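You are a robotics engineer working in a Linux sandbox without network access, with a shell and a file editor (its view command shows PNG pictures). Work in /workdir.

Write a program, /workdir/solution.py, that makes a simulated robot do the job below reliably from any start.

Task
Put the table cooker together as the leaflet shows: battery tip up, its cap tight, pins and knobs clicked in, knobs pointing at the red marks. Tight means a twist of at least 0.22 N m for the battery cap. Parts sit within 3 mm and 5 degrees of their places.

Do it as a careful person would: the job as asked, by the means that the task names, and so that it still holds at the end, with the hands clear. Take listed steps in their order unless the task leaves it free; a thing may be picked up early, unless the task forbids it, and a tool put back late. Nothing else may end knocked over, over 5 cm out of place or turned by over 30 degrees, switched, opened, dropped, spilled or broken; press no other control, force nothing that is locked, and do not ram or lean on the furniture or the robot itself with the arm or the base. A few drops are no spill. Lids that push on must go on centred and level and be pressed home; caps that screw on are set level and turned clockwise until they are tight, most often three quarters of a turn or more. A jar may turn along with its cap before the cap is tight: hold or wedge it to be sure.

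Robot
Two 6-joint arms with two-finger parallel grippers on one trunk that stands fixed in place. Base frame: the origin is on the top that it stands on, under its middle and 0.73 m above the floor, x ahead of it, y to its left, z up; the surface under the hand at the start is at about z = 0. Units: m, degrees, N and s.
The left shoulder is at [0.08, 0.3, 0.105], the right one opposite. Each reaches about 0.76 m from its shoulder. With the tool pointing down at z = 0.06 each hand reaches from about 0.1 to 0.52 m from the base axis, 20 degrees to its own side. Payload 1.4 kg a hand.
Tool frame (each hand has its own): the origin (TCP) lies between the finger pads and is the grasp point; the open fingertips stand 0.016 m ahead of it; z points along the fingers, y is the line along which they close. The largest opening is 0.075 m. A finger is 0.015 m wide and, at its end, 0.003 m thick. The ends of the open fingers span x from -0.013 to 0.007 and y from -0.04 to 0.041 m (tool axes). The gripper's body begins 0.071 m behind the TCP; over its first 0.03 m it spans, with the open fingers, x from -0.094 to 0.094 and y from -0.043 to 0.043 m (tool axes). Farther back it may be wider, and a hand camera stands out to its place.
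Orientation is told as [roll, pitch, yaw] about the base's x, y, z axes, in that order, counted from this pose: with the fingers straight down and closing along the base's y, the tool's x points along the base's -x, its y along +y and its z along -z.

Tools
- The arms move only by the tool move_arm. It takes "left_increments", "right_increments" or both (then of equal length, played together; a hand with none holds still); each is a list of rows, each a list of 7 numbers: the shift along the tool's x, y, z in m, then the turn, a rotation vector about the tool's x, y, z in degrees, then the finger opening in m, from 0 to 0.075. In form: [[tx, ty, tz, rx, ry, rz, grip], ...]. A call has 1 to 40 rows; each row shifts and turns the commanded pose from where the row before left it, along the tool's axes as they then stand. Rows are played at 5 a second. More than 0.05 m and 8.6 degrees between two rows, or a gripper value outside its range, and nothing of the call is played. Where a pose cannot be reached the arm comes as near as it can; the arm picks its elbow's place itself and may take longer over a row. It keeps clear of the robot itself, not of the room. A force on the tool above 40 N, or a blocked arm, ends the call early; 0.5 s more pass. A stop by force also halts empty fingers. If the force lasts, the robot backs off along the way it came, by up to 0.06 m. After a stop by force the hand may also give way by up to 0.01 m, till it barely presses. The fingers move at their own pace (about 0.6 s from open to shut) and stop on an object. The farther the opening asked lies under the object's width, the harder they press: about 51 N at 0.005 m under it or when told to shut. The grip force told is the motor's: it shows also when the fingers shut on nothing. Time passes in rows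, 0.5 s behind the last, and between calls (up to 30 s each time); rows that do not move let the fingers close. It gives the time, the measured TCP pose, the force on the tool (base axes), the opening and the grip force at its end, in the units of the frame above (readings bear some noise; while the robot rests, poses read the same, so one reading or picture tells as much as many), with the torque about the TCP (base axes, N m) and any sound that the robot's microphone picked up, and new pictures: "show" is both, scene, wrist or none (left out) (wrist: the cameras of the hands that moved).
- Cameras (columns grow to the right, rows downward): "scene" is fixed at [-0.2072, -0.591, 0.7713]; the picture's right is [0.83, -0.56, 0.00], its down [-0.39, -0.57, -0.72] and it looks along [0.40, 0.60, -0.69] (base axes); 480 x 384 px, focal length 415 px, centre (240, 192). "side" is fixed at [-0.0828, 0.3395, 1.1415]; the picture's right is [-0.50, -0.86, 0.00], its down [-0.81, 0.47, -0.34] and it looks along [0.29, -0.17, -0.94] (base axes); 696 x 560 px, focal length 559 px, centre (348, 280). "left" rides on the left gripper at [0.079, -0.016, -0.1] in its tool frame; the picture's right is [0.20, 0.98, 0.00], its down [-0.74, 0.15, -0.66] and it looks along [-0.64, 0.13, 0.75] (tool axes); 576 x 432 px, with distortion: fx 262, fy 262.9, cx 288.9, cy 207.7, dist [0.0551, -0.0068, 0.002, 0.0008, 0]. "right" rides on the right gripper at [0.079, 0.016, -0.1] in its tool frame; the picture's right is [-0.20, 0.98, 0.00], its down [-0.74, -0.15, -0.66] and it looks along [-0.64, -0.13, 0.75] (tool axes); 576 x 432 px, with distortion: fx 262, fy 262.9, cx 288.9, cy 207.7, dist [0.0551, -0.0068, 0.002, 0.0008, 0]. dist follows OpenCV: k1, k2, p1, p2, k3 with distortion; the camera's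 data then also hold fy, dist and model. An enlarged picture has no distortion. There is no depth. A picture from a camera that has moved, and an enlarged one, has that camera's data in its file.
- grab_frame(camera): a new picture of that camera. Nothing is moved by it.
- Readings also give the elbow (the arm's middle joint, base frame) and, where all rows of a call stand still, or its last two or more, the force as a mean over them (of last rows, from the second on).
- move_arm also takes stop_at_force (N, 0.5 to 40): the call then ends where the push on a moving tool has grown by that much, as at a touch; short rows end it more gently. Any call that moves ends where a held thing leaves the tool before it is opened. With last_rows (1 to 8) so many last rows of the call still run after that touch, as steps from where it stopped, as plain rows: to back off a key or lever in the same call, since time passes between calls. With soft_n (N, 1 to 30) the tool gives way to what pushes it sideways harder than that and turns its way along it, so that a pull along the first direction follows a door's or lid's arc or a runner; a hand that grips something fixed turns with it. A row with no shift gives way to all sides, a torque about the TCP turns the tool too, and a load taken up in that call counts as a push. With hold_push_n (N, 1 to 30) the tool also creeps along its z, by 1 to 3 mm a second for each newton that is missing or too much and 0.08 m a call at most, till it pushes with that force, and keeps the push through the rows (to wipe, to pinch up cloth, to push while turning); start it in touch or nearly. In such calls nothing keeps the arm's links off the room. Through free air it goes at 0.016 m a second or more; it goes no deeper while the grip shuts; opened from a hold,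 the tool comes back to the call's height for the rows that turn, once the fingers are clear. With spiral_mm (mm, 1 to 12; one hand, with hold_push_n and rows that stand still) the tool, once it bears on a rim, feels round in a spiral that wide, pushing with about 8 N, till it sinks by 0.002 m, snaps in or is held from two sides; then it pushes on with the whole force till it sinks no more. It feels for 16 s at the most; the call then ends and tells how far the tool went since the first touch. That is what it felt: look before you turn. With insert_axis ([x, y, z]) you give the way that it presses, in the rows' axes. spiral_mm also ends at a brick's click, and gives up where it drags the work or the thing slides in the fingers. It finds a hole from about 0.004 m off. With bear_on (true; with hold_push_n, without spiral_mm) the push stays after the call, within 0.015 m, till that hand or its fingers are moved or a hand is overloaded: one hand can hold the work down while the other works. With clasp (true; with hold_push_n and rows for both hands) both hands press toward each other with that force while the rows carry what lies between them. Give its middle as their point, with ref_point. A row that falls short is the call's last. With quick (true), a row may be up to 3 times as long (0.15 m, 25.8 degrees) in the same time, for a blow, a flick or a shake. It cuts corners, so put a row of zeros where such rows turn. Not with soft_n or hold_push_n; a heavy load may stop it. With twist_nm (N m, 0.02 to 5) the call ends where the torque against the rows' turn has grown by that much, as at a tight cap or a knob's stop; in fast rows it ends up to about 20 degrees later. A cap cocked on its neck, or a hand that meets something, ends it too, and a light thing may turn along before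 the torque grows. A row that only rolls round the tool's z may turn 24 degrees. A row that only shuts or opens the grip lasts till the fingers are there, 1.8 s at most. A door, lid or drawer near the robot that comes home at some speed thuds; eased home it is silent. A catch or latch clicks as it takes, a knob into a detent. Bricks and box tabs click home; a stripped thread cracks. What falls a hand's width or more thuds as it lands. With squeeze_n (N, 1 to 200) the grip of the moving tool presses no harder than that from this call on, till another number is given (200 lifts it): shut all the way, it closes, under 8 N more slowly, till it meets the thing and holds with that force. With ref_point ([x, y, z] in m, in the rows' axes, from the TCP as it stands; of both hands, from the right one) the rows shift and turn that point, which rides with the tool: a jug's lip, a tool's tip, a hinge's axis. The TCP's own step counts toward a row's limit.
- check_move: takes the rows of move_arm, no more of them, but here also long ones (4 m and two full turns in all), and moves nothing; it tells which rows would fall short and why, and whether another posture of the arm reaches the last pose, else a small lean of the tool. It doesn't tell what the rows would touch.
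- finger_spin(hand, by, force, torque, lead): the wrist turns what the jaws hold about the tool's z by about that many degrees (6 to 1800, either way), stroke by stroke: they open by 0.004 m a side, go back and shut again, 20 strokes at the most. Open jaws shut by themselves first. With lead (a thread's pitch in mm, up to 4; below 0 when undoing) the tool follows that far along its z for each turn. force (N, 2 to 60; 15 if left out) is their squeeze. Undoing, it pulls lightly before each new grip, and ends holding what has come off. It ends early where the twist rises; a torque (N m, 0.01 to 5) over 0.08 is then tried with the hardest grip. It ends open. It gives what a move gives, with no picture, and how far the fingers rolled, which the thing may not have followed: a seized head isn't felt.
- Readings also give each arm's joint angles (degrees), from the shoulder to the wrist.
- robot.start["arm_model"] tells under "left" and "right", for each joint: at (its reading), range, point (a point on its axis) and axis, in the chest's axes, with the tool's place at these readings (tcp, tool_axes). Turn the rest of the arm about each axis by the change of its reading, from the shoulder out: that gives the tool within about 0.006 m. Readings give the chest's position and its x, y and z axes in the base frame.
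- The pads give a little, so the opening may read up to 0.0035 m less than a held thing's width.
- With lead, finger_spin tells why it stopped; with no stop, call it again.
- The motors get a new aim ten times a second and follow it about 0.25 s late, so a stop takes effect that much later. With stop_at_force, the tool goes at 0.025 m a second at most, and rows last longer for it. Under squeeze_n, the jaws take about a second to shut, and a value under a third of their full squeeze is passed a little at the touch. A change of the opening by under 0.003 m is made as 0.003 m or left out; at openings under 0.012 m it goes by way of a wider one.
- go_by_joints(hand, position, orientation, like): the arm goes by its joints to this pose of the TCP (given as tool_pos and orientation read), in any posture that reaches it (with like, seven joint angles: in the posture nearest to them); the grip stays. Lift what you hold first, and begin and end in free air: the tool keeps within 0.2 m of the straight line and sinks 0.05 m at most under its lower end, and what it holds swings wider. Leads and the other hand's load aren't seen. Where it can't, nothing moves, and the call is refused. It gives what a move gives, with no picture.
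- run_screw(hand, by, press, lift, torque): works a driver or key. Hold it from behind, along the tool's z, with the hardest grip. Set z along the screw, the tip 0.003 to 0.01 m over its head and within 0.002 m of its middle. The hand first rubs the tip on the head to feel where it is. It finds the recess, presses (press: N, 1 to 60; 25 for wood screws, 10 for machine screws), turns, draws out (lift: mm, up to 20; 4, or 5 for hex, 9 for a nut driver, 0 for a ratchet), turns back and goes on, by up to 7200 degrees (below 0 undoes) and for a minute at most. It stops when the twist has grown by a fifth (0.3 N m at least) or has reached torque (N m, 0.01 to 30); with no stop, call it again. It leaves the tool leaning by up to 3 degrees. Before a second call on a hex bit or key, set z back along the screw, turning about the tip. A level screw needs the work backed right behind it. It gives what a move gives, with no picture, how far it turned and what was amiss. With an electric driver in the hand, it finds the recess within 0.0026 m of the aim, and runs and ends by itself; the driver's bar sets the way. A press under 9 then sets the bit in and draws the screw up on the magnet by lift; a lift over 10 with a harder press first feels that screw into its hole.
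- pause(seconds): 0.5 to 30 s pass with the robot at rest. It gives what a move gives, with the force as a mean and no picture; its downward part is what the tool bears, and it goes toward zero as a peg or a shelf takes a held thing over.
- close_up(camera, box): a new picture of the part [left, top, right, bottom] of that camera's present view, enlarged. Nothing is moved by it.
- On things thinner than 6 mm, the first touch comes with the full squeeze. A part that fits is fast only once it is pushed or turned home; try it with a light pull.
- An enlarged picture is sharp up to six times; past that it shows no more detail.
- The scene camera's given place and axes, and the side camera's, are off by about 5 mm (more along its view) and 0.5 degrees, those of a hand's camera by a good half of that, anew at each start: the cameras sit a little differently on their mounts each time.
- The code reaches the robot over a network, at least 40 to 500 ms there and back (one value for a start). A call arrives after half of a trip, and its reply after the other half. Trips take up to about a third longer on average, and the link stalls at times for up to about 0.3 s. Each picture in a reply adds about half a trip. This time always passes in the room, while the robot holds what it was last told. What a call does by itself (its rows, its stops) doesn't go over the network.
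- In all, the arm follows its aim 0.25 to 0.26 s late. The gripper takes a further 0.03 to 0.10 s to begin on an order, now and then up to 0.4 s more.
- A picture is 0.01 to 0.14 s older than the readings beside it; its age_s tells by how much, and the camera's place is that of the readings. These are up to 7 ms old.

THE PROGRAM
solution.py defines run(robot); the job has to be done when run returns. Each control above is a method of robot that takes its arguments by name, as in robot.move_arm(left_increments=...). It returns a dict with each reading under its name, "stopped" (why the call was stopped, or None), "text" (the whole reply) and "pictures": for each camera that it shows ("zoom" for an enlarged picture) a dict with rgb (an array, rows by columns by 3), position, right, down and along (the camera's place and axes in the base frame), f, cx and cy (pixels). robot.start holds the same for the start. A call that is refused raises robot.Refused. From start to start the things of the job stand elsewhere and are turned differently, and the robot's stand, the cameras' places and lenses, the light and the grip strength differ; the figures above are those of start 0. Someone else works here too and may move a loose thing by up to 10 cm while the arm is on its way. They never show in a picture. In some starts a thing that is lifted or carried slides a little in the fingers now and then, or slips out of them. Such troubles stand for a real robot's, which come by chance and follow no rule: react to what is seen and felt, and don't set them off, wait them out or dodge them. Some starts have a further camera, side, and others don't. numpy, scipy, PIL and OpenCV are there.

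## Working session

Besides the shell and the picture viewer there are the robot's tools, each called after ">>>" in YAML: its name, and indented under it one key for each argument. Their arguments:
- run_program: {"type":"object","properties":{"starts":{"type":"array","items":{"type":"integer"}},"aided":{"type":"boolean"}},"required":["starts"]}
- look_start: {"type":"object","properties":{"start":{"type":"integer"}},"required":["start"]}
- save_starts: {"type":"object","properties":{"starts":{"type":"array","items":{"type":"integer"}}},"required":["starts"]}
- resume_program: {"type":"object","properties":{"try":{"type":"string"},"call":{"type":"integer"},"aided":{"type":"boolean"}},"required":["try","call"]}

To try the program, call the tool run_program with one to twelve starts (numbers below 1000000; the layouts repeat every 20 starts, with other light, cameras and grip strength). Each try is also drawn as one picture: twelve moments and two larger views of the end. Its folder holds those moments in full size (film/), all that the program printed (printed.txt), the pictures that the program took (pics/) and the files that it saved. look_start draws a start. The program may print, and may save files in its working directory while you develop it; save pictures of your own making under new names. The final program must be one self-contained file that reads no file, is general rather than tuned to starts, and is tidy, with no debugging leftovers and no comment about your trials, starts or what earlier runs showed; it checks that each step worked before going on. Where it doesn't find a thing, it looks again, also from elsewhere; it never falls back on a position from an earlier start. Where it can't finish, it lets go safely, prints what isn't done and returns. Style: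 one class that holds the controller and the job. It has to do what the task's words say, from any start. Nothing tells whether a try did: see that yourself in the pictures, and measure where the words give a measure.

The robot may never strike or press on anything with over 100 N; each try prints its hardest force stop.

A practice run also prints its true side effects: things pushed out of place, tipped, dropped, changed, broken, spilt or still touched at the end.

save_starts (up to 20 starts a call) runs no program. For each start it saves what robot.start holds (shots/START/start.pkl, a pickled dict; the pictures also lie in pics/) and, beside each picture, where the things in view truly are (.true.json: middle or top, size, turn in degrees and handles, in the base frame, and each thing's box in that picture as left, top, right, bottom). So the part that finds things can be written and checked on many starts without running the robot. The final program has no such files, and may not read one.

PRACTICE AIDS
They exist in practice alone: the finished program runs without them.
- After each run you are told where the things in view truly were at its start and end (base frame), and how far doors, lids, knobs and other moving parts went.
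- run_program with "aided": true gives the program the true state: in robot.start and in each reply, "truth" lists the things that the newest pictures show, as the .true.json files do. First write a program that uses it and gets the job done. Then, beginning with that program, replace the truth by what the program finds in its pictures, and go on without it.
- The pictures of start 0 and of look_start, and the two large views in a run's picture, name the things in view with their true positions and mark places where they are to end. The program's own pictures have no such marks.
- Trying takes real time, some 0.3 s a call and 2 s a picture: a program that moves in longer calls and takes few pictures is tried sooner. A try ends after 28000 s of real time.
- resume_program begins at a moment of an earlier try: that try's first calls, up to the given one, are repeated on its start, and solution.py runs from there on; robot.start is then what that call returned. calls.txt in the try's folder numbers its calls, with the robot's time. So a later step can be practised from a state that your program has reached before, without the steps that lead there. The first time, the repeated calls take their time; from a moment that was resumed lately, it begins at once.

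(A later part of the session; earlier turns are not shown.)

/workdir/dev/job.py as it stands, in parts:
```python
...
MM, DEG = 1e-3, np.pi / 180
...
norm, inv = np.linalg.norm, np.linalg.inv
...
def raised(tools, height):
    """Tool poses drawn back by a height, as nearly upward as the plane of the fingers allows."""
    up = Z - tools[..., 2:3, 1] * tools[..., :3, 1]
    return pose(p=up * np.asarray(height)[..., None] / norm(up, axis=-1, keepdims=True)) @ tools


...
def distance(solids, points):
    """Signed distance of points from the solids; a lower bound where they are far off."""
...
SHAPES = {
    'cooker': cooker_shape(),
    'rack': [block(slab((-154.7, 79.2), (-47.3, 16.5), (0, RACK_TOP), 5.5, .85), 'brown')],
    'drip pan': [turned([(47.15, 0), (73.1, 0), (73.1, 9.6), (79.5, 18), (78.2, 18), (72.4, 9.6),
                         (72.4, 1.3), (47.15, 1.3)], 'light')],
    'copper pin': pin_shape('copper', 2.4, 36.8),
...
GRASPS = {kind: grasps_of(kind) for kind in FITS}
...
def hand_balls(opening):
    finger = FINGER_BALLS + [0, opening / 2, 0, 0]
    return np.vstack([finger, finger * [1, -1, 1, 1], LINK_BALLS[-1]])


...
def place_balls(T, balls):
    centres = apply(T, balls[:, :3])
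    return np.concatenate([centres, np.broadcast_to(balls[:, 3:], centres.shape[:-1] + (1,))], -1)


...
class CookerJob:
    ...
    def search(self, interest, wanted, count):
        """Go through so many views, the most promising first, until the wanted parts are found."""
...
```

```bash
cd /workdir/dev; for a in "149 269 325" "151 240 305" "155 211 262" "159 281 330" "159 371 402"; do set -- $a; echo "== $a"; python lg.py 025_start$1 $2 $3 -v | grep -E "lower|coax|EXTRA|pressed|load change" | sed -E 's/ F \[.*//; s/^[0-9]+ lower //; s/^([-0-9.]+) -> ([-0-9.]+) \[([-0-9.]+) ([-0-9.]+) .*/\1>\2(\3,\4)/' | cut -c1-90 | tr '\n' ' '; echo; done
```

```text
== 149 269 325
269 load change [-0.1 0. 0.2 0.1 0.3 -0. ] vs plan (tool) [0.2 0.1 0.4] opening 9.6 273 load change [0. -0.1 0.2 -0. -0. -0. ] vs plan (tool) [0.3 0.1 0.2] opening 9.6 6.5>8.2(-1.,-0.1) 278 > coax left [278.3 205.0 61.7 yaw 88.5 tilt 0.4] 0.008185  8.2>6.6(0.1,-0.3) 10.2>11.6(0.3,-1.1) 5.7>8.7(-1.,-0.8) 8.2>8.0(0.7,-1.3) 10.2>10.7(0.9,-0.5) 5.7>8.3(-0.5,-0.9) 8.2>6.1(1.,-1.) 10.2>11.1(0.9,-0.9) 5.7>8.8(-1.,0.1) 8.2>7.9(0.3,-0.2) 10.2>11.5(0.4,-1.1) 5.7>8.9(0.2,0.6) 8.2>6.3(0.9,0.2) 10.2>11.6(0.8,-0.7) 5.7>8.7(-0.7,0.4) 8.2>8.0(0.4,-0.2) 10.2>10.8(0.7,-0.7) 5.7>8.9(0.1,-0.5) 8.2>8.0(0.6,-0.1) 10.2>11.4(0.1,0.) 5.7>8.8(-0.5,-0.3) 8.2>8.1(0.7,-0.7) 10.2>10.9(1.4,-0.5) 5.7>8.7(1.,-2.) 8.2>6.0(2.,-1.8) 10.2>12.2(0.3,-1.2) 5.7>8.8(-0.9,-0.4) 8.2>8.1(-0.3,-0.4) 10.2>10.6(-0.1,-0.3) 5.7>8.3(-0.2,-0.2) 8.2>6.1(1.7,-0.1) 10.2>10.5(0.8,-0.4) 5.7>8.5(-0.3,-2.5) 8.2>6.6(0.5,-2.4) 10.2>10.8(0.3,-0.8) 5.7>8.5(-1.3,-0.4) 8.2>7.7(-0.8,-0.2) 10.2>10.6(-0.,-1.2) 5.7>8.0(-1.2,-0.1) 8.2>6.0(-0.,-0.1) 322 pressed 
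== 151 240 305
240 load change [0.1 0.1 0.6 0.2 0.1 0. ] vs plan (tool) [1.3 -0.1 -0.9] opening 9.7 244 load change [0. -0.1 0. -0.1 -0. -0. ] vs plan (tool) [1.3 -0.2 -0.9] opening 9.7 6.5>8.0(-2.5,-0.5) 249 > coax right [286.3 193.3 64.8 yaw -174.8 tilt 0.4] 0.008013  8.0>4.1(-0.6,-1.2) 250 < coax [286.3 193.3 64.8 yaw -174.8 tilt 0.4] 253 EXTRA {'right OOR': 'row 1 (row 1: the arm would meet the other arm; short by 0.008 m  254 pressed 15.0>12.6(-0.8,-1.9) 260 load change [0.1 0.1 0. 0.1 -0.2 0. ] vs plan (tool) [1.2 -0.1 -1. ] opening 9.7 6.5>7.8(0.7,-0.8) 265 > coax right [286.0 193.5 65.1 yaw -174.8 tilt 0.5] 0.007806  7.8>6.4(1.6,-1.1) 9.8>11.8(1.,-0.) 5.3>7.9(-0.,-1.2) 7.8>6.4(1.7,-0.9) 9.8>14.9(1.6,0.2) 5.3>10.3(-0.4,0.6) 7.8>6.5(2.5,0.4) 9.8>14.8(0.1,1.1) 5.3>9.2(0.4,-0.2) 7.8>6.7(1.5,-0.5) 9.8>14.7(0.6,-0.6) 5.3>9.2(-0.2,0.6) 7.8>6.7(1.6,1.4) 9.8>13.0(1.5,-1.3) 5.3>11.3(0.7,-0.4) 7.8>6.6(2.4,1.1) 9.8>16.8(-0.6,-0.2) 5.3>9.3(-0.9,-0.3) 7.8>6.7(2.,0.2) 9.8>13.0(1.,-0.2) 5.3>7.9(0.8,-1.6) 7.8>6.6(2.8,0.1) 9.8>15.5(1.4,-1.1) 5.3>13.4(0.3,-2.3) 7.8>6.8(4.3,-2.8) 9.8>11.6(0.6,2.3) 5.3>10.6(-0.3,0.8) 7.8>6.4(2.8,0.4) 9.8>9.6(-0.3,1.1) 5.3>10.9(-1.,-0.2) 7.8>6.5(2.8,0.3) 9.8>15.1(-0.2,-0.5) 5.3>9.9(0.2,-1.) 7.8>4.9(2.6,-1.3) 299 < coax [288.7 193.8 65.1 yaw -174.8 tilt 0.5] 302 pressed 
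== 155 211 262
211 load change [-0. 0.2 0.5 0.5 0.3 -0. ] vs plan (tool) [1.4 0.2 -0.6] opening 9.6 215 load change [0.1 -0.2 0.2 -0.4 -0. -0. ] vs plan (tool) [1.5 -0. -0.8] opening 9.6 6.5>7.6(-0.1,0.2) 218 > coax left [313.1 207.0 62.8 yaw -151.7 tilt 0.3] 0.007558  7.6>6.2(1.1,0.9) 9.6>9.6(1.,0.8) 5.1>7.2(-1.1,0.1) 7.6>5.3(-0.1,-1.3) 9.6>9.3(0.8,0.9) 5.1>7.3(-0.9,1.) 7.6>6.2(0.2,1.4) 9.6>8.9(0.5,0.9) 5.1>7.1(-0.8,0.6) 7.6>6.2(0.1,0.8) 9.6>9.1(0.1,1.1) 5.1>7.1(-0.5,0.9) 7.6>6.3(0.1,1.2) 9.6>9.3(0.4,1.) 5.1>7.3(-0.6,1.4) 7.6>6.1(0.3,1.1) 9.6>10.0(-0.1,1.1) 5.1>7.0(-1.4,0.7) 7.6>6.2(0.2,1.2) 9.6>9.1(0.,1.5) 5.1>7.2(-1.1,-0.4) 7.6>5.9(-0.6,-0.) 9.6>7.9(2.1,-0.5) 5.1>7.2(-0.5,0.8) 7.6>6.2(0.2,1.1) 9.6>9.3(0.2,1.4) 5.1>7.8(-1.4,1.7) 7.6>6.1(0.6,1.7) 9.6>9.5(0.6,0.4) 5.1>6.9(-0.9,0.5) 7.6>6.3(0.4,0.6) 9.6>9.0(0.3,-0.2) 5.1>7.1(-0.9,0.7) 7.6>6.0(-0.1,0.5) 9.6>9.2(-0.2,0.7) 5.1>6.9(-1.3,-0.5) 7.6>5.0(0.8,0.6) 255 < coax [310.7 208.4 62.8 yaw -151.7 tilt 0.3] 258 pressed 
== 159 281 330
281 load change [-0.6 -0.5 -0.2 -1.1 1. -0. ] vs plan (tool) [0.6 -0.1 -0.3] opening 9.6 285 load change [0.1 0.2 0.1 0.4 -0.1 0. ] vs plan (tool) [0.6 0.1 -0.4] opening 9.6 6.5>8.3(-1.,-0.8) 288 > coax left [244.3 232.3 61.9 yaw 109.8 tilt 0.2] 0.008275  8.3>8.0(-0.,-1.2) 10.3>9.7(-0.3,-1.4) 5.8>8.5(-1.1,-1.8) 8.3>8.0(-0.6,-1.5) 10.3>11.3(0.2,-1.4) 5.8>8.5(-0.4,-1.7) 8.3>7.9(0.2,-1.6) 10.3>11.7(-0.5,-1.7) 5.8>8.5(-1.1,-1.5) 8.3>7.7(-0.3,-1.4) 10.3>10.8(0.6,-1.8) 5.8>8.5(-0.8,-2.) 8.3>7.7(0.,-1.5) 10.3>11.0(-0.3,-1.2) 5.8>8.5(-0.2,-2.2) 8.3>7.7(-0.1,-1.7) 10.3>10.4(0.4,-1.6) 5.8>8.4(-0.4,-2.5) 8.3>7.9(-0.,-2.1) 10.3>11.4(0.1,-1.4) 5.8>8.4(-1.3,-1.6) 8.3>7.6(-0.,-1.6) 10.3>10.7(0.2,-1.8) 5.8>8.3(-1.3,-2.4) 8.3>7.6(-0.3,-2.3) 10.3>11.2(-0.9,-1.5) 5.8>8.5(-2.3,-2.3) 8.3>7.5(-0.3,-2.5) 10.3>10.5(0.7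,-1.8) 5.8>8.2(-1.,-2.7) 8.3>7.5(-0.2,-2.4) 10.3>10.8(-1.,-2.3) 5.8>8.3(-0.4,-1.3) 8.3>5.7(-0.,-0.6) 322 < coax [241.9 230.9 61.9 yaw 109.8 tilt 0.2] 326 pressed 
== 159 371 402
371 load change [-0. -0. -0.3 -0.1 -0. -0. ] vs plan (tool) [-0.2 0.1 0.1] opening 9.6 375 load change [0. -0. -0.1 -0.1 -0.1 -0. ] vs plan (tool) [-0.2 0.1 0.2] opening 9.6 6.5>8.4(-1.3,-0.2) 378 > coax left [242.8 180.4 62.2 yaw -160.0 tilt 0.4] 0.008363  8.4>7.8(0.1,-0.2) 10.4>11.6(0.2,0.4) 5.9>8.4(-1.,0.6) 8.4>7.9(0.6,0.1) 10.4>11.3(1.2,0.2) 5.9>8.5(-1.,0.2) 8.4>7.6(0.3,-0.7) 10.4>11.1(0.5,0.3) 5.9>8.7(-0.4,1.7) 8.4>7.1(0.9,1.7) 10.4>10.9(0.9,0.7) 5.9>8.3(-0.7,-0.3) 8.4>7.9(0.5,-0.6) 10.4>11.2(1.2,0.5) 5.9>8.7(0.5,1.1) 8.4>6.8(1.8,1.3) 394 < coax [243.4 178.9 62.2 yaw -160.0 tilt 0.4] 398 pressed 
```

```bash
cd /workdir/dev; cat > t7.py <<'EOF'
import glob,re
for d in sorted(glob.glob('/workdir/runs/02[0-5]_start*')):
    try: L=open(d+'/log.txt').read().split('\n')
    except: continue
    kind=None;picks=sum('< pick True' in l for l in L);out=[]
    for i,l in enumerate(L):
        if '> fit_part' in l: kind=l.split('fit_part ')[1].split('[')[0]
        if 'STOPPED' in l and 'left the tool' in l:
            f=next((k for k in L[i:i+300] if '> search arr' in k and 'yaw' in k),'')
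            out.append(f'{kind}@{l.split()[0]} '+(re.search(r'\[(.*)\]',f)[1] if f else '?'))
    if out or d[-12:-9]>='024': print(d[14:],picks,out)
EOF
python t7.py; cat src/4_vision.py | sed -n 1,160p
```

```text
021_start79 16 ['crown cover@459 ?']
023_start106 1 ['drip pan@160 ?']
023_start111 9 ['crown@575 ?']
023_start118 12 ['wind guard@651 ?']
023_start79 2 ['copper pin@219 ?']
024_start120 22 []
024_start122 22 ['pot rest@594 389.6 526.7 4.0 yaw -90.2 tilt 0.0']
024_start124 20 []
024_start125 25 []
024_start127 24 ['wind guard@536 297.4 -10.8 32.2 yaw 24.3 tilt 29.0']
024_start128 12 []
024_start129 4 []
024_start133 25 []
024_start135 6 []
024_start136 20 []
024_start137 18 []
024_start139 0 []
025_start143 20 []
025_start146 24 []
025_start148 20 ['crown@363 511.4 -269.6 18.2 yaw 89.2 tilt 90.6', 'ring cover@567 479.8 418.8 0.0 yaw -38.5 tilt 0.0']
025_start149 20 []
025_start150 22 []
025_start151 22 []
025_start152 20 []
025_start154 21 []
025_start155 26 ['flame ring@410 390.9 444.5 0.0 yaw 2.1 tilt 0.0']
025_start157 14 []
025_start158 22 []
025_start159 22 []
# ---------------------------------------------------------------- pictures

def told_pose(picture):
    u, _, v = np.linalg.svd(np.c_[picture['right'], picture['down'], picture['along']])
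    return pose(u @ v, picture['position'])


def make_view(picture, T, wood=None):
    """A picture with its lens and the camera's pose T."""
    return Record(rgb=picture['rgb'], T=T, size=np.array(picture['rgb'].shape[1::-1]),
                  f=np.array([picture['f'], picture.get('fy') or picture['f']]),
                  centre=np.array([picture['cx'], picture['cy']]), dist=picture.get('dist'),
                  blurred={}, wood=wood, labels=None)


def project(view, points):
    """Pixels of points in the camera's frame."""
    depth = np.maximum(points[..., 2], .4 * norm(points[..., :2], axis=-1) + 1e-6)
    x, y = points[..., 0] / depth, points[..., 1] / depth
    if view.dist is not None:
        k1, k2, p1, p2, k3 = view.dist
        r = x * x + y * y
        gain = 1 + np.minimum(r, 3) * (k1 + np.minimum(r, 3) * (k2 + np.minimum(r, 3) * k3))
        x, y = x * gain + 2 * p1 * x * y + p2 * (r + 2 * x * x), y * gain + p1 * (r + 2 * y * y) + 2 * p2 * x * y
    return view.centre + view.f * np.stack([x, y], -1)


def unproject(view, pixels):
    """Rays through pixels, in the camera's frame."""
    rays = np.ones(np.shape(pixels)[:-1] + (3,))
    rays[..., :2] = (pixels - view.centre) / view.f
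    for _ in range(6):
        rays[..., :2] += .9 * (pixels - project(view, rays)) / view.f
    return rays


def inside(view, pixels, border=0):
    return ((pixels > border) & (pixels < view.size - border)).all(-1)


def sample(image, pixels):
    grid = np.atleast_3d(pixels).reshape(-1, pixels.shape[-2], 2).astype(np.float32) - .5
    values = cv2.remap(image, grid[..., 0], grid[..., 1], cv2.INTER_LINEAR, borderMode=cv2.BORDER_REPLICATE)
    return values.reshape(pixels.shape[:-1] + image.shape[2:])


def on_level(view, pixels, z):
    """Where the rays through pixels meet the level z."""
    rays = unproject(view, pixels) @ view.T[:3, :3].T
    return view.T[:3, 3] + rays * (z - view.T[2, 3]) / np.minimum(rays[..., 2:], -1e-3)


def smoothed(view, sigma):
    if sigma not in view.blurred:
        view.blurred[sigma] = cv2.GaussianBlur(np.log(view.rgb.astype(np.float32) + 20), (0, 0), sigma)
    return view.blurred[sigma]


def model_edges(view, solids, T, scenery, spacing, border=4):
    """Pixels, normals, numbers and pose derivatives of the edges that show of solids at T, and what share shows."""
    eye, to_camera = apply(inv(T), view.T[:3, 3]), inv(view.T) @ T
    step = spacing * max(box_distance(*bounds(solids), eye), .08) / view.f[0]
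    P, tangents, numbers = outline(solids, eye, step)
    keep = inside(view, project(view, apply(to_camera, P)), border)
    share = keep.mean()
    keep[keep] = in_sight([(solids, T)], apply(T, P[keep]), view.T[:3, 3])
    keep[keep] = unhidden = in_sight(scenery, apply(T, P[keep]), view.T[:3, 3])
    share *= unhidden.sum() / max(len(unhidden), 1)
    P, tangents, seen = P[keep], tangents[keep], apply(to_camera, P[keep])
    pixels = project(view, seen)
    G = np.stack([project(view, seen + 1e-5 * axis) - pixels for axis in to_camera[:3, :3].T], -1) / 1e-5
    share *= len(np.unique((pixels // spacing) @ [1, 1e4])) / max(len(pixels), 1)
    normals = np.einsum('nij,nj->ni', G, tangents)[:, ::-1] * [-1, 1]
    normals /= norm(normals, axis=1)[:, None] + 1e-9
    g = np.einsum('ni,nij->nj', normals, G)
    return Record(pixels=pixels, normals=normals, numbers=numbers[keep], J=np.c_[g, np.cross(P, g)], share=share)


def picture_edges(view, edges, width):
    """Offsets and strengths of the four likeliest picture edges along each model normal."""
    steps = np.arange(-int(3 * width) - 5, int(3 * width) + 6)
    lines = edges.pixels[:, None] + steps[:, None] * edges.normals[:, None]
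    aside = edges.normals[:, None, ::-1] * [1, -1]
    tones = sum(sample(smoothed(view, .7 if width < 3 else 1.2), lines + a * aside) for a in (-1.5, 0, 1.5))
    slope = norm(tones[:, 2:] - tones[:, :-2], axis=2) / 6
    a, b, c = slope[:, :-2], slope[:, 1:-1], slope[:, 2:]
    peak = (b > a) & (b >= c)
    offsets = steps[2:-2] + np.where(peak, .5 * (a - c) / np.minimum(a - 2 * b + c, -1e-9), 0)
    strengths = peak * b * b / (b * b + .025 ** 2)
    best = np.argsort(-strengths * np.exp(-.12 * (offsets / width) ** 2), 1)[:, :4]
    return np.take_along_axis(offsets, best, 1), np.take_along_axis(strengths, best, 1)


def rival_edges(edges, spacing):
    """Offsets along each normal of other model edges that run alongside."""
    near = cKDTree(edges.pixels).query(edges.pixels, min(16, len(edges.pixels)))[1]
    D, n = edges.pixels[near] - edges.pixels[:, None], edges.normals[:, None]
    alongside = ((edges.numbers[near] != edges.numbers[:, None]) & (abs((edges.normals[near] * n).sum(2)) > .9)
                 & (abs(D[..., 0] * n[..., 1] - D[..., 1] * n[..., 0]) < .6 * spacing))
    offsets = np.where(alongside, (D * n).sum(2), 1e3)
    return np.take_along_axis(offsets, np.argsort(abs(offsets), 1)[:, :3], 1)


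def fit(view, solids, T, prior, doubt, scenery=(), widths=(8, 5, 3, 2, 1.3, 1), spacing=6):
    """Move solids from T onto the picture's edges, given a prior pose and its covariance."""
    weight = inv(doubt)
    for width in widths:
        edges = model_edges(view, solids, T, scenery, spacing)
        if len(edges.pixels) < 12:
            return Record(T=T, score=0, doubt=doubt, share=0)
        offsets, strengths = picture_edges(view, edges, width)
        rivals, J, step, pull = rival_edges(edges, spacing), edges.J, np.zeros(6), weight @ offset(prior, T)
        for _ in range(8):
            misses = offsets - (J @ step)[:, None]
            own = np.exp(-.5 * (misses / width) ** 2)
            others = np.exp(-.5 * ((misses[..., None] - rivals[:, None]) / width) ** 2).sum(2)
            votes = strengths * own / (own + others + .3)
            total = votes.sum(1) + 1e-12
            weighted = J.T * np.minimum(total, .8) / (2 * width * width)
            step = np.linalg.solve(weighted @ J + weight, weighted @ ((votes * offsets).sum(1) / total) - pull)
        T = nudge(T, step)
    return Record(T=T, score=(strengths * own).max(1).mean(), doubt=inv(weighted @ J + weight), share=edges.share)


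def edge_fields(view, cell):
    """For each cell of the picture: twice the direction of its edge as cosine and sine, and its strength."""
    if ('fields', cell) not in view.blurred:
        small = cv2.resize(smoothed(view, .6 * cell), None, fx=1 / cell, fy=1 / cell, interpolation=cv2.INTER_AREA)
        gx, gy = cv2.Sobel(small, -1, 1, 0) / 8, cv2.Sobel(small, -1, 0, 1) / 8
        xx, yy, xy = (gx * gx).sum(2), (gy * gy).sum(2), (gx * gy).sum(2)
        view.blurred['fields', cell] = [g / (xx + yy + .02 ** 2) for g in (xx - yy, 2 * xy, .3 * (xx + yy))]
    return view.blurred['fields', cell]


def slide(view, solids, T, reach, scenery=(), cell=3, count=1, weights=1):
    """The best (score, pose) pairs among sideways shifts of up to reach pixels; the cells may have weights."""
    edges = model_edges(view, solids, T, scenery, 2 * cell, -reach // 2)
    if len(edges.pixels) < 12:
        return []
    r = int(reach / cell) + 1
    fields = [np.pad(field * weights, 2 * r + 2) for field in edge_fields(view, cell)]
    scores = np.zeros((2 * r + 1, 2 * r + 1), np.float32)
    for (u, v), (a, b) in zip((edges.pixels / cell).astype(int) + r + 2, edges.normals.tolist()):
        window = np.s_[v:v + 2 * r + 1, u:u + 2 * r + 1]
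        scores += fields[0][window] * (a * a - b * b) + fields[1][window] * (2 * a * b) + fields[2][window]
    peaks = np.argwhere(scores == cv2.dilate(scores, np.ones((5, 5))))
    middle, found = edges.pixels.mean(0), []
    for v, u in peaks[np.argsort(-scores[tuple(peaks.T)])[:count]]:
        rays = unproject(view, np.array([middle, middle + cell * np.array([u - r, v - r])]))
        slid = view.T @ swing(*rays) @ inv(view.T) @ T
        found.append((scores[v, u] / len(edges.pixels) * edges.share ** .35, slid))
    return found
```

```bash
cd /workdir/dev; sed -n 1,156p src/5_colour.py; cat mc.py; cat > t8.py <<'EOF'
from debug import *
def snag(kind,T,tool,opening,rise=.04):
    balls=np.vstack(place_balls(inv(T)@raised(tool,np.linspace(0,.6*rise,7)),hand_balls(opening)))
    return (distance(SHAPES[kind],balls[:,:3])-balls[:,3]).min()
for kind,G in GRASPS.items():
    out=[]
    for g in G:
        if g.T[2,2]>-.4: continue
        t=np.arccos(-g.T[2,2])/DEG*np.sign(-g.T[2,0])
        a,b=snag(kind,np.eye(4),g.T,g.opening),snag(kind,np.eye(4),g.T,g.release)
        if min(a,b)<.0015: out.append(f'{t:.0f}d{g.drop*1e3:.0f}:{a*1e3:.1f}/{b*1e3:.1f}')
    print(kind,len(G),' '.join(dict.fromkeys(out)))
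EOF
python t8.py
```

```text
COLOURS = ('wood', 'light', 'dark', 'brass', 'copper', 'red', 'blue', 'brown')


def shades(view):
    """Brightness, redness and blueness of each pixel."""
    tones = np.log(cv2.GaussianBlur(view.rgb.astype(np.float32), (0, 0), 1) + 4)
    return np.stack([tones.mean(2), tones[..., 0] - tones[..., 1], tones[..., 2] - tones[..., 1]], -1)


def wood_shade(views):
    """The shade of the table top as one camera shows it."""
    S = np.vstack([shades(view)[::4, ::4].reshape(-1, 3) for view in views])
    return np.median(S[(S[:, 0] > 3.8) & (abs(S[:, 1] - .3) < .18) & (abs(S[:, 2] + .5) < .28)], 0)


def colours(view):
    """For each pixel its index in COLOURS, judged against the table top."""
    if view.labels is None:
        bright, red, blue = np.moveaxis(shades(view) - view.wood, -1, 0)
        warm = red + .55 * blue
        wood = ((abs(blue) < .12) & (abs(warm) < .06) & (bright > -.8)).astype(np.float32)
        window = (int(.35 * view.f[0]) | 1,) * 2
        bright = bright - cv2.blur(bright * wood, window) / (cv2.blur(wood, window) + .003)
        view.labels = np.select(
            [(warm > .3) & (blue > -.6 * warm + .2), (warm > .15) & (red > .22), (blue < -.3) & (warm < -.1),
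             blue > .6, (bright < -.35) & (blue > .14), blue > .16, warm > .055],
            [5, 4, 3, 6, 2, 1, 7]).astype(np.uint8)
    return view.labels


def colour_at(view, pixels):
    u, v = np.moveaxis(np.clip(pixels, 0, view.size - 1).astype(int), -1, 0)
    return colours(view)[v, u]


def corners(solids, T):
    return apply(T, list(product(*zip(*bounds(solids)))))


def likeness(view, solids, T, scenery=()):
    """How well the picture's colours match solids at T, from 0 to 1."""
    frame = project(view, apply(inv(view.T), corners(solids, T)))
    low, high = np.maximum(frame.min(0) - 3, 0), np.minimum(frame.max(0) + 3, view.size)
    if (high - low).min() < 4:
        return 0
    pixels = np.stack(np.meshgrid(*np.linspace(low, high, 44).T), -1).reshape(-1, 2)
    eye, ends = view.T[:3, 3], apply(view.T, 2 * unproject(view, pixels))
    hits = [cast(S, apply(inv(U), eye), (ends - eye) @ U[:3, :3]) for S, U in [(solids, T), *scenery]]
    depths, which = np.array([t for t, _ in hits]), hits[0][1]
    wanted = np.array([COLOURS.index(s.colour) if s.colour else -1 for s in solids] + [-1])[which]
    own, bare = (wanted >= 0) & (depths.argmin(0) == 0), depths.min(0) == 1
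    if own.sum() < 20:
        return 0
    found = colour_at(view, pixels)
    spill = (found[bare] == np.bincount(wanted[own]).argmax()).sum()
    return (found == wanted)[own].sum() / (own.sum() + spill)


def unexplained(view, solids, scenery, cell):
    """Weights for the cells of a picture: high near colours of the solids, less where the scenery accounts for them."""
    wanted = [COLOURS.index(s.colour) for s in solids if s.colour]
    shape = edge_fields(view, cell)[0].shape
    pixels = (np.indices(shape)[::-1].reshape(2, -1).T + .5) * cell
    eye, ends = view.T[:3, 3], apply(view.T, 2 * unproject(view, pixels))
    nearest, known = np.ones(len(ends)), np.zeros(len(ends), bool)
    for S, U in scenery:
        depth, which = cast(S, apply(inv(U), eye), (ends - eye) @ U[:3, :3])
        alike = np.array([COLOURS.index(s.colour or 'dark') in wanted for s in S])[which]
        known, nearest = np.where(depth < nearest, alike, known), np.minimum(depth, nearest)
    known = cv2.dilate(known.reshape(shape).astype(np.float32), np.ones((3, 3)))
    weights = np.isin(colour_at(view, pixels), wanted).reshape(shape) * (1 - .6 * known)
    return np.maximum(cv2.dilate(cv2.morphologyEx(weights, cv2.MORPH_OPEN, np.ones((2, 2))), np.ones((5, 5))), .15)


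def best_find(view, kind, finds, scenery, benefit):
    """Among fits of a part that are none of its known twins, the best by edges, colours and how much of it shows."""
    solids = SHAPES[kind]
    finds = [found for found in finds if found.share
             and all(apart(kind, twin, found.T, .018, 15 * DEG) for shape, twin in scenery if shape is solids)]
    for found in finds:
        found.kind, shown = kind, found.share / max(other.share for other in finds)
        found.merit = found.score * np.sqrt(max(likeness(view, solids, found.T, scenery), benefit)) * shown ** .35
    return max(finds, key=lambda found: found.merit, default=Record(kind=kind, T=np.eye(4), score=0, merit=0))


def blobs(view, mask):
    """Middle, least and greatest width of each patch of the mask that has wood around it."""
    mask = cv2.morphologyEx(mask.astype(np.uint8), cv2.MORPH_OPEN, np.ones((2, 2)))
    found = []
    for contour in cv2.findContours(cv2.dilate(mask, np.ones((3, 3))), cv2.RETR_CCOMP, cv2.CHAIN_APPROX_NONE)[0]:
        pixels = contour[:, 0] + .5
        if -cv2.contourArea(contour, True) < 35:
            continue
        outward = pixels - pixels.mean(0)
        around = pixels + 4 * outward / (norm(outward, axis=1)[:, None] + 1e-9)
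        bare = ((colour_at(view, around) == 0) & inside(view, around)).mean()
        (x, y), sides, _ = cv2.minAreaRect((on_level(view, pixels, 8 * MM)[:, :2] / MM).astype(np.float32))
        centre, sides = np.array([x, y, 8]) * MM, np.sort(sides) * MM
        away = norm(centre - view.T[:3, 3])
        if bare > .2 and away < min(.6, 1.7 * view.T[2, 3]):
            found.append(Record(centre=centre, width=sides[0] - 1.5 * away / view.f[0], length=sides[1], bare=bare))
    return found


def grid(xs, ys, step, z=0):
    x, y = np.meshgrid(np.arange(*xs, step), np.arange(*ys, step), indexing='ij')
    return np.stack([x, y, np.full_like(x, z)], -1)


def spot_large(view, solids, count=4):
    """Likely poses of a big flat-topped thing, from its top's outline and colour."""
    step, top = 4 * MM, solids[0]
    pixels = project(view, apply(inv(view.T), cells := grid((-.1, .75), (-.3, .85), step, top.high[2])))
    shown = inside(view, pixels, 2).astype(np.float32)
    tones = cv2.GaussianBlur(sample(smoothed(view, .7), pixels), (0, 0), 1.2)
    gx, gy = cv2.Sobel(tones, -1, 0, 1) / 8, cv2.Sobel(tones, -1, 1, 0) / 8
    xx, yy, xy = (gx * gx).sum(2), (gy * gy).sum(2), (gx * gy).sum(2)
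    fields = [shown * g / (xx + yy + .02 ** 2) for g in (xx - yy, 2 * xy)]
    fields.append(shown * (colour_at(view, pixels) == COLOURS.index(top.colour)))
    middle = (top.low + top.high) / 2 * [1, 1, 0]
    points, tangents, _ = outline(solids, middle + 9 * Z + MM * X, step / 2)
    fill = grid(*np.c_[top.low, top.high][:2], step).reshape(-1, 3)
    r, found = int(norm(top.high - middle) / step) + 3, []
    for R in turn(2, np.arange(-180, 180, 4) * DEG):
        a, b = apply(R, tangents)[:, :2].T
        scores = 0
        for field, where, value in zip(fields, (points, points, fill), (b * b - a * a, -2 * a * b, .5)):
            kernel = np.zeros((2 * r + 1,) * 2, np.float32)
            np.add.at(kernel, tuple((apply(R, where - middle)[:, :2] / step + r + .5).astype(int).T),
                      value / len(where))
            scores = scores + cv2.filter2D(field, -1, kernel, borderType=cv2.BORDER_CONSTANT)
        best = np.unravel_index(scores.argmax(), scores.shape)
        found.append((scores[best], shift(*cells[best][:2]) @ R @ pose(p=-middle)))
    chosen = []
    for _, T in sorted(found, key=lambda f: -f[0]):
        if all(norm(offset(U, T) * [30, 30, 30, 0, 0, 4]) > 1 for U in chosen):
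            chosen.append(T)
    return chosen[:count]


def ball_gap(balls, others):
    """Distance of each ball from the nearest of the others."""
    gap = box_distance((others[:, :3] - others[:, 3:]).min(0), (others[:, :3] + others[:, 3:]).max(0), balls[:, :3])
    near = gap < .08
    gap[near] = (norm(balls[near, None, :3] - others[:, :3], axis=2) - others[:, 3]).min(1)
    return gap - balls[:, 3]


def clear_of_balls(balls, points, eye):
    """Which points no ball hides from the eye."""
    rays, centres = points - eye, balls[:, :3] - eye
    length, along = (rays * rays).sum(1)[:, None], rays @ centres.T
    t = np.clip(along / length, 0, 1)
    return ((centres * centres).sum(1) - 2 * t * along + t * t * length > balls[:, 3] ** 2).all(1)


import sys,os,glob;sys.path.insert(0,'/workdir/dev');os.chdir('/tmp')
from pl import *
"""mc.py 'indices' samples [layouts]: plan with random joint zeros"""
only,n=eval(sys.argv[1]),int(sys.argv[2]);layouts=eval(sys.argv[3]) if len(sys.argv)>3 else range(20)
S={}
for d in sorted(glob.glob('/workdir/runs/0[1-9]*')):
    if d[-12:-9]>='016' or d[-13:-10]>='016':
        try: j=state(d);S[int(d.split('start')[1])%20]=d
        except Exception: pass
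rng=np.random.default_rng(5)
for L in layouts:
  if L not in S: print(L,'no survey');continue
  out=[];moves=[]
  for k in range(n):
    j=state(S[L])
    for a in j.arms:
        a.zero=rng.normal(size=6)*np.repeat([.6,2.5],3)*DEG;a.reading=a.park-a.zero
        a.root=pose(p=-(forward(a.told_root,a.home+a.zero)-forward(a.told_root,a.home))[:3,3])@a.told_root
    c=0
    for i,p in enumerate(j.parts):
        o=f'{i}:';bad=False
        if p.kind=='pot rest' and i in only: j.choose_seat(p)
        for s in range(6*(i in only)):
            if not (m:=j.plan(p)): o+=' NONE';bad=True;break
            if j.daring: o+=f' D{j.daring*1e3:.0f}'
            w=m.source.part;c+=1
            if w.kind==p.kind: w.T,p.T=p.T,w.T;w=p
            else: o+=' clear'
            w.T=m.target.T;o+=' '+show(m)
            if m.final: break
        else: bad=i in only
        p.T=j.seat_of(p);p.done=True
        if i==14 and i in only:
            try: m=j.plan_turning(p)
            except RuntimeError: o+=' NOTURN';bad=True
        if bad or 'D5' in o: out.append(f'[{k} q3 {j.left.zero[3]/DEG:.1f}] '+o)
    moves.append(c)
  print(L,moves,' | '.join(out),flush=True)
drip pan 6 
copper pin 36 
white pin 36 
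burner head 12 
flame ring 12 
crown 24 
ring cover 12 
crown cover 12 
wind guard 144 -10d5:1.0/1.0 -20d5:-1.4/-1.4 -20d5:0.7/0.7 -30d5:-4.5/-4.5 -30d5:-1.7/-1.7 -30d0:0.4/0.4 -38d5:-5.4/-5.4 -38d5:-4.6/-4.6 -38d0:-2.2/-2.2 -38d0:-0.8/-0.8 -44d5:-5.9/-5.9 -44d0:-4.4/-4.4 -44d0:-3.2/-3.2
pot rest 60 -40d0:-4.8/-4.8 -45d0:-4.7/-4.7 -50d0:-4.4/-4.4 -55d0:-4.3/-4.3 -40d0:-4.4/-4.4 -45d0:-4.4/-4.4
battery 24 
cap 12 
collar 12 
black knob 288 
red knob 288 
```

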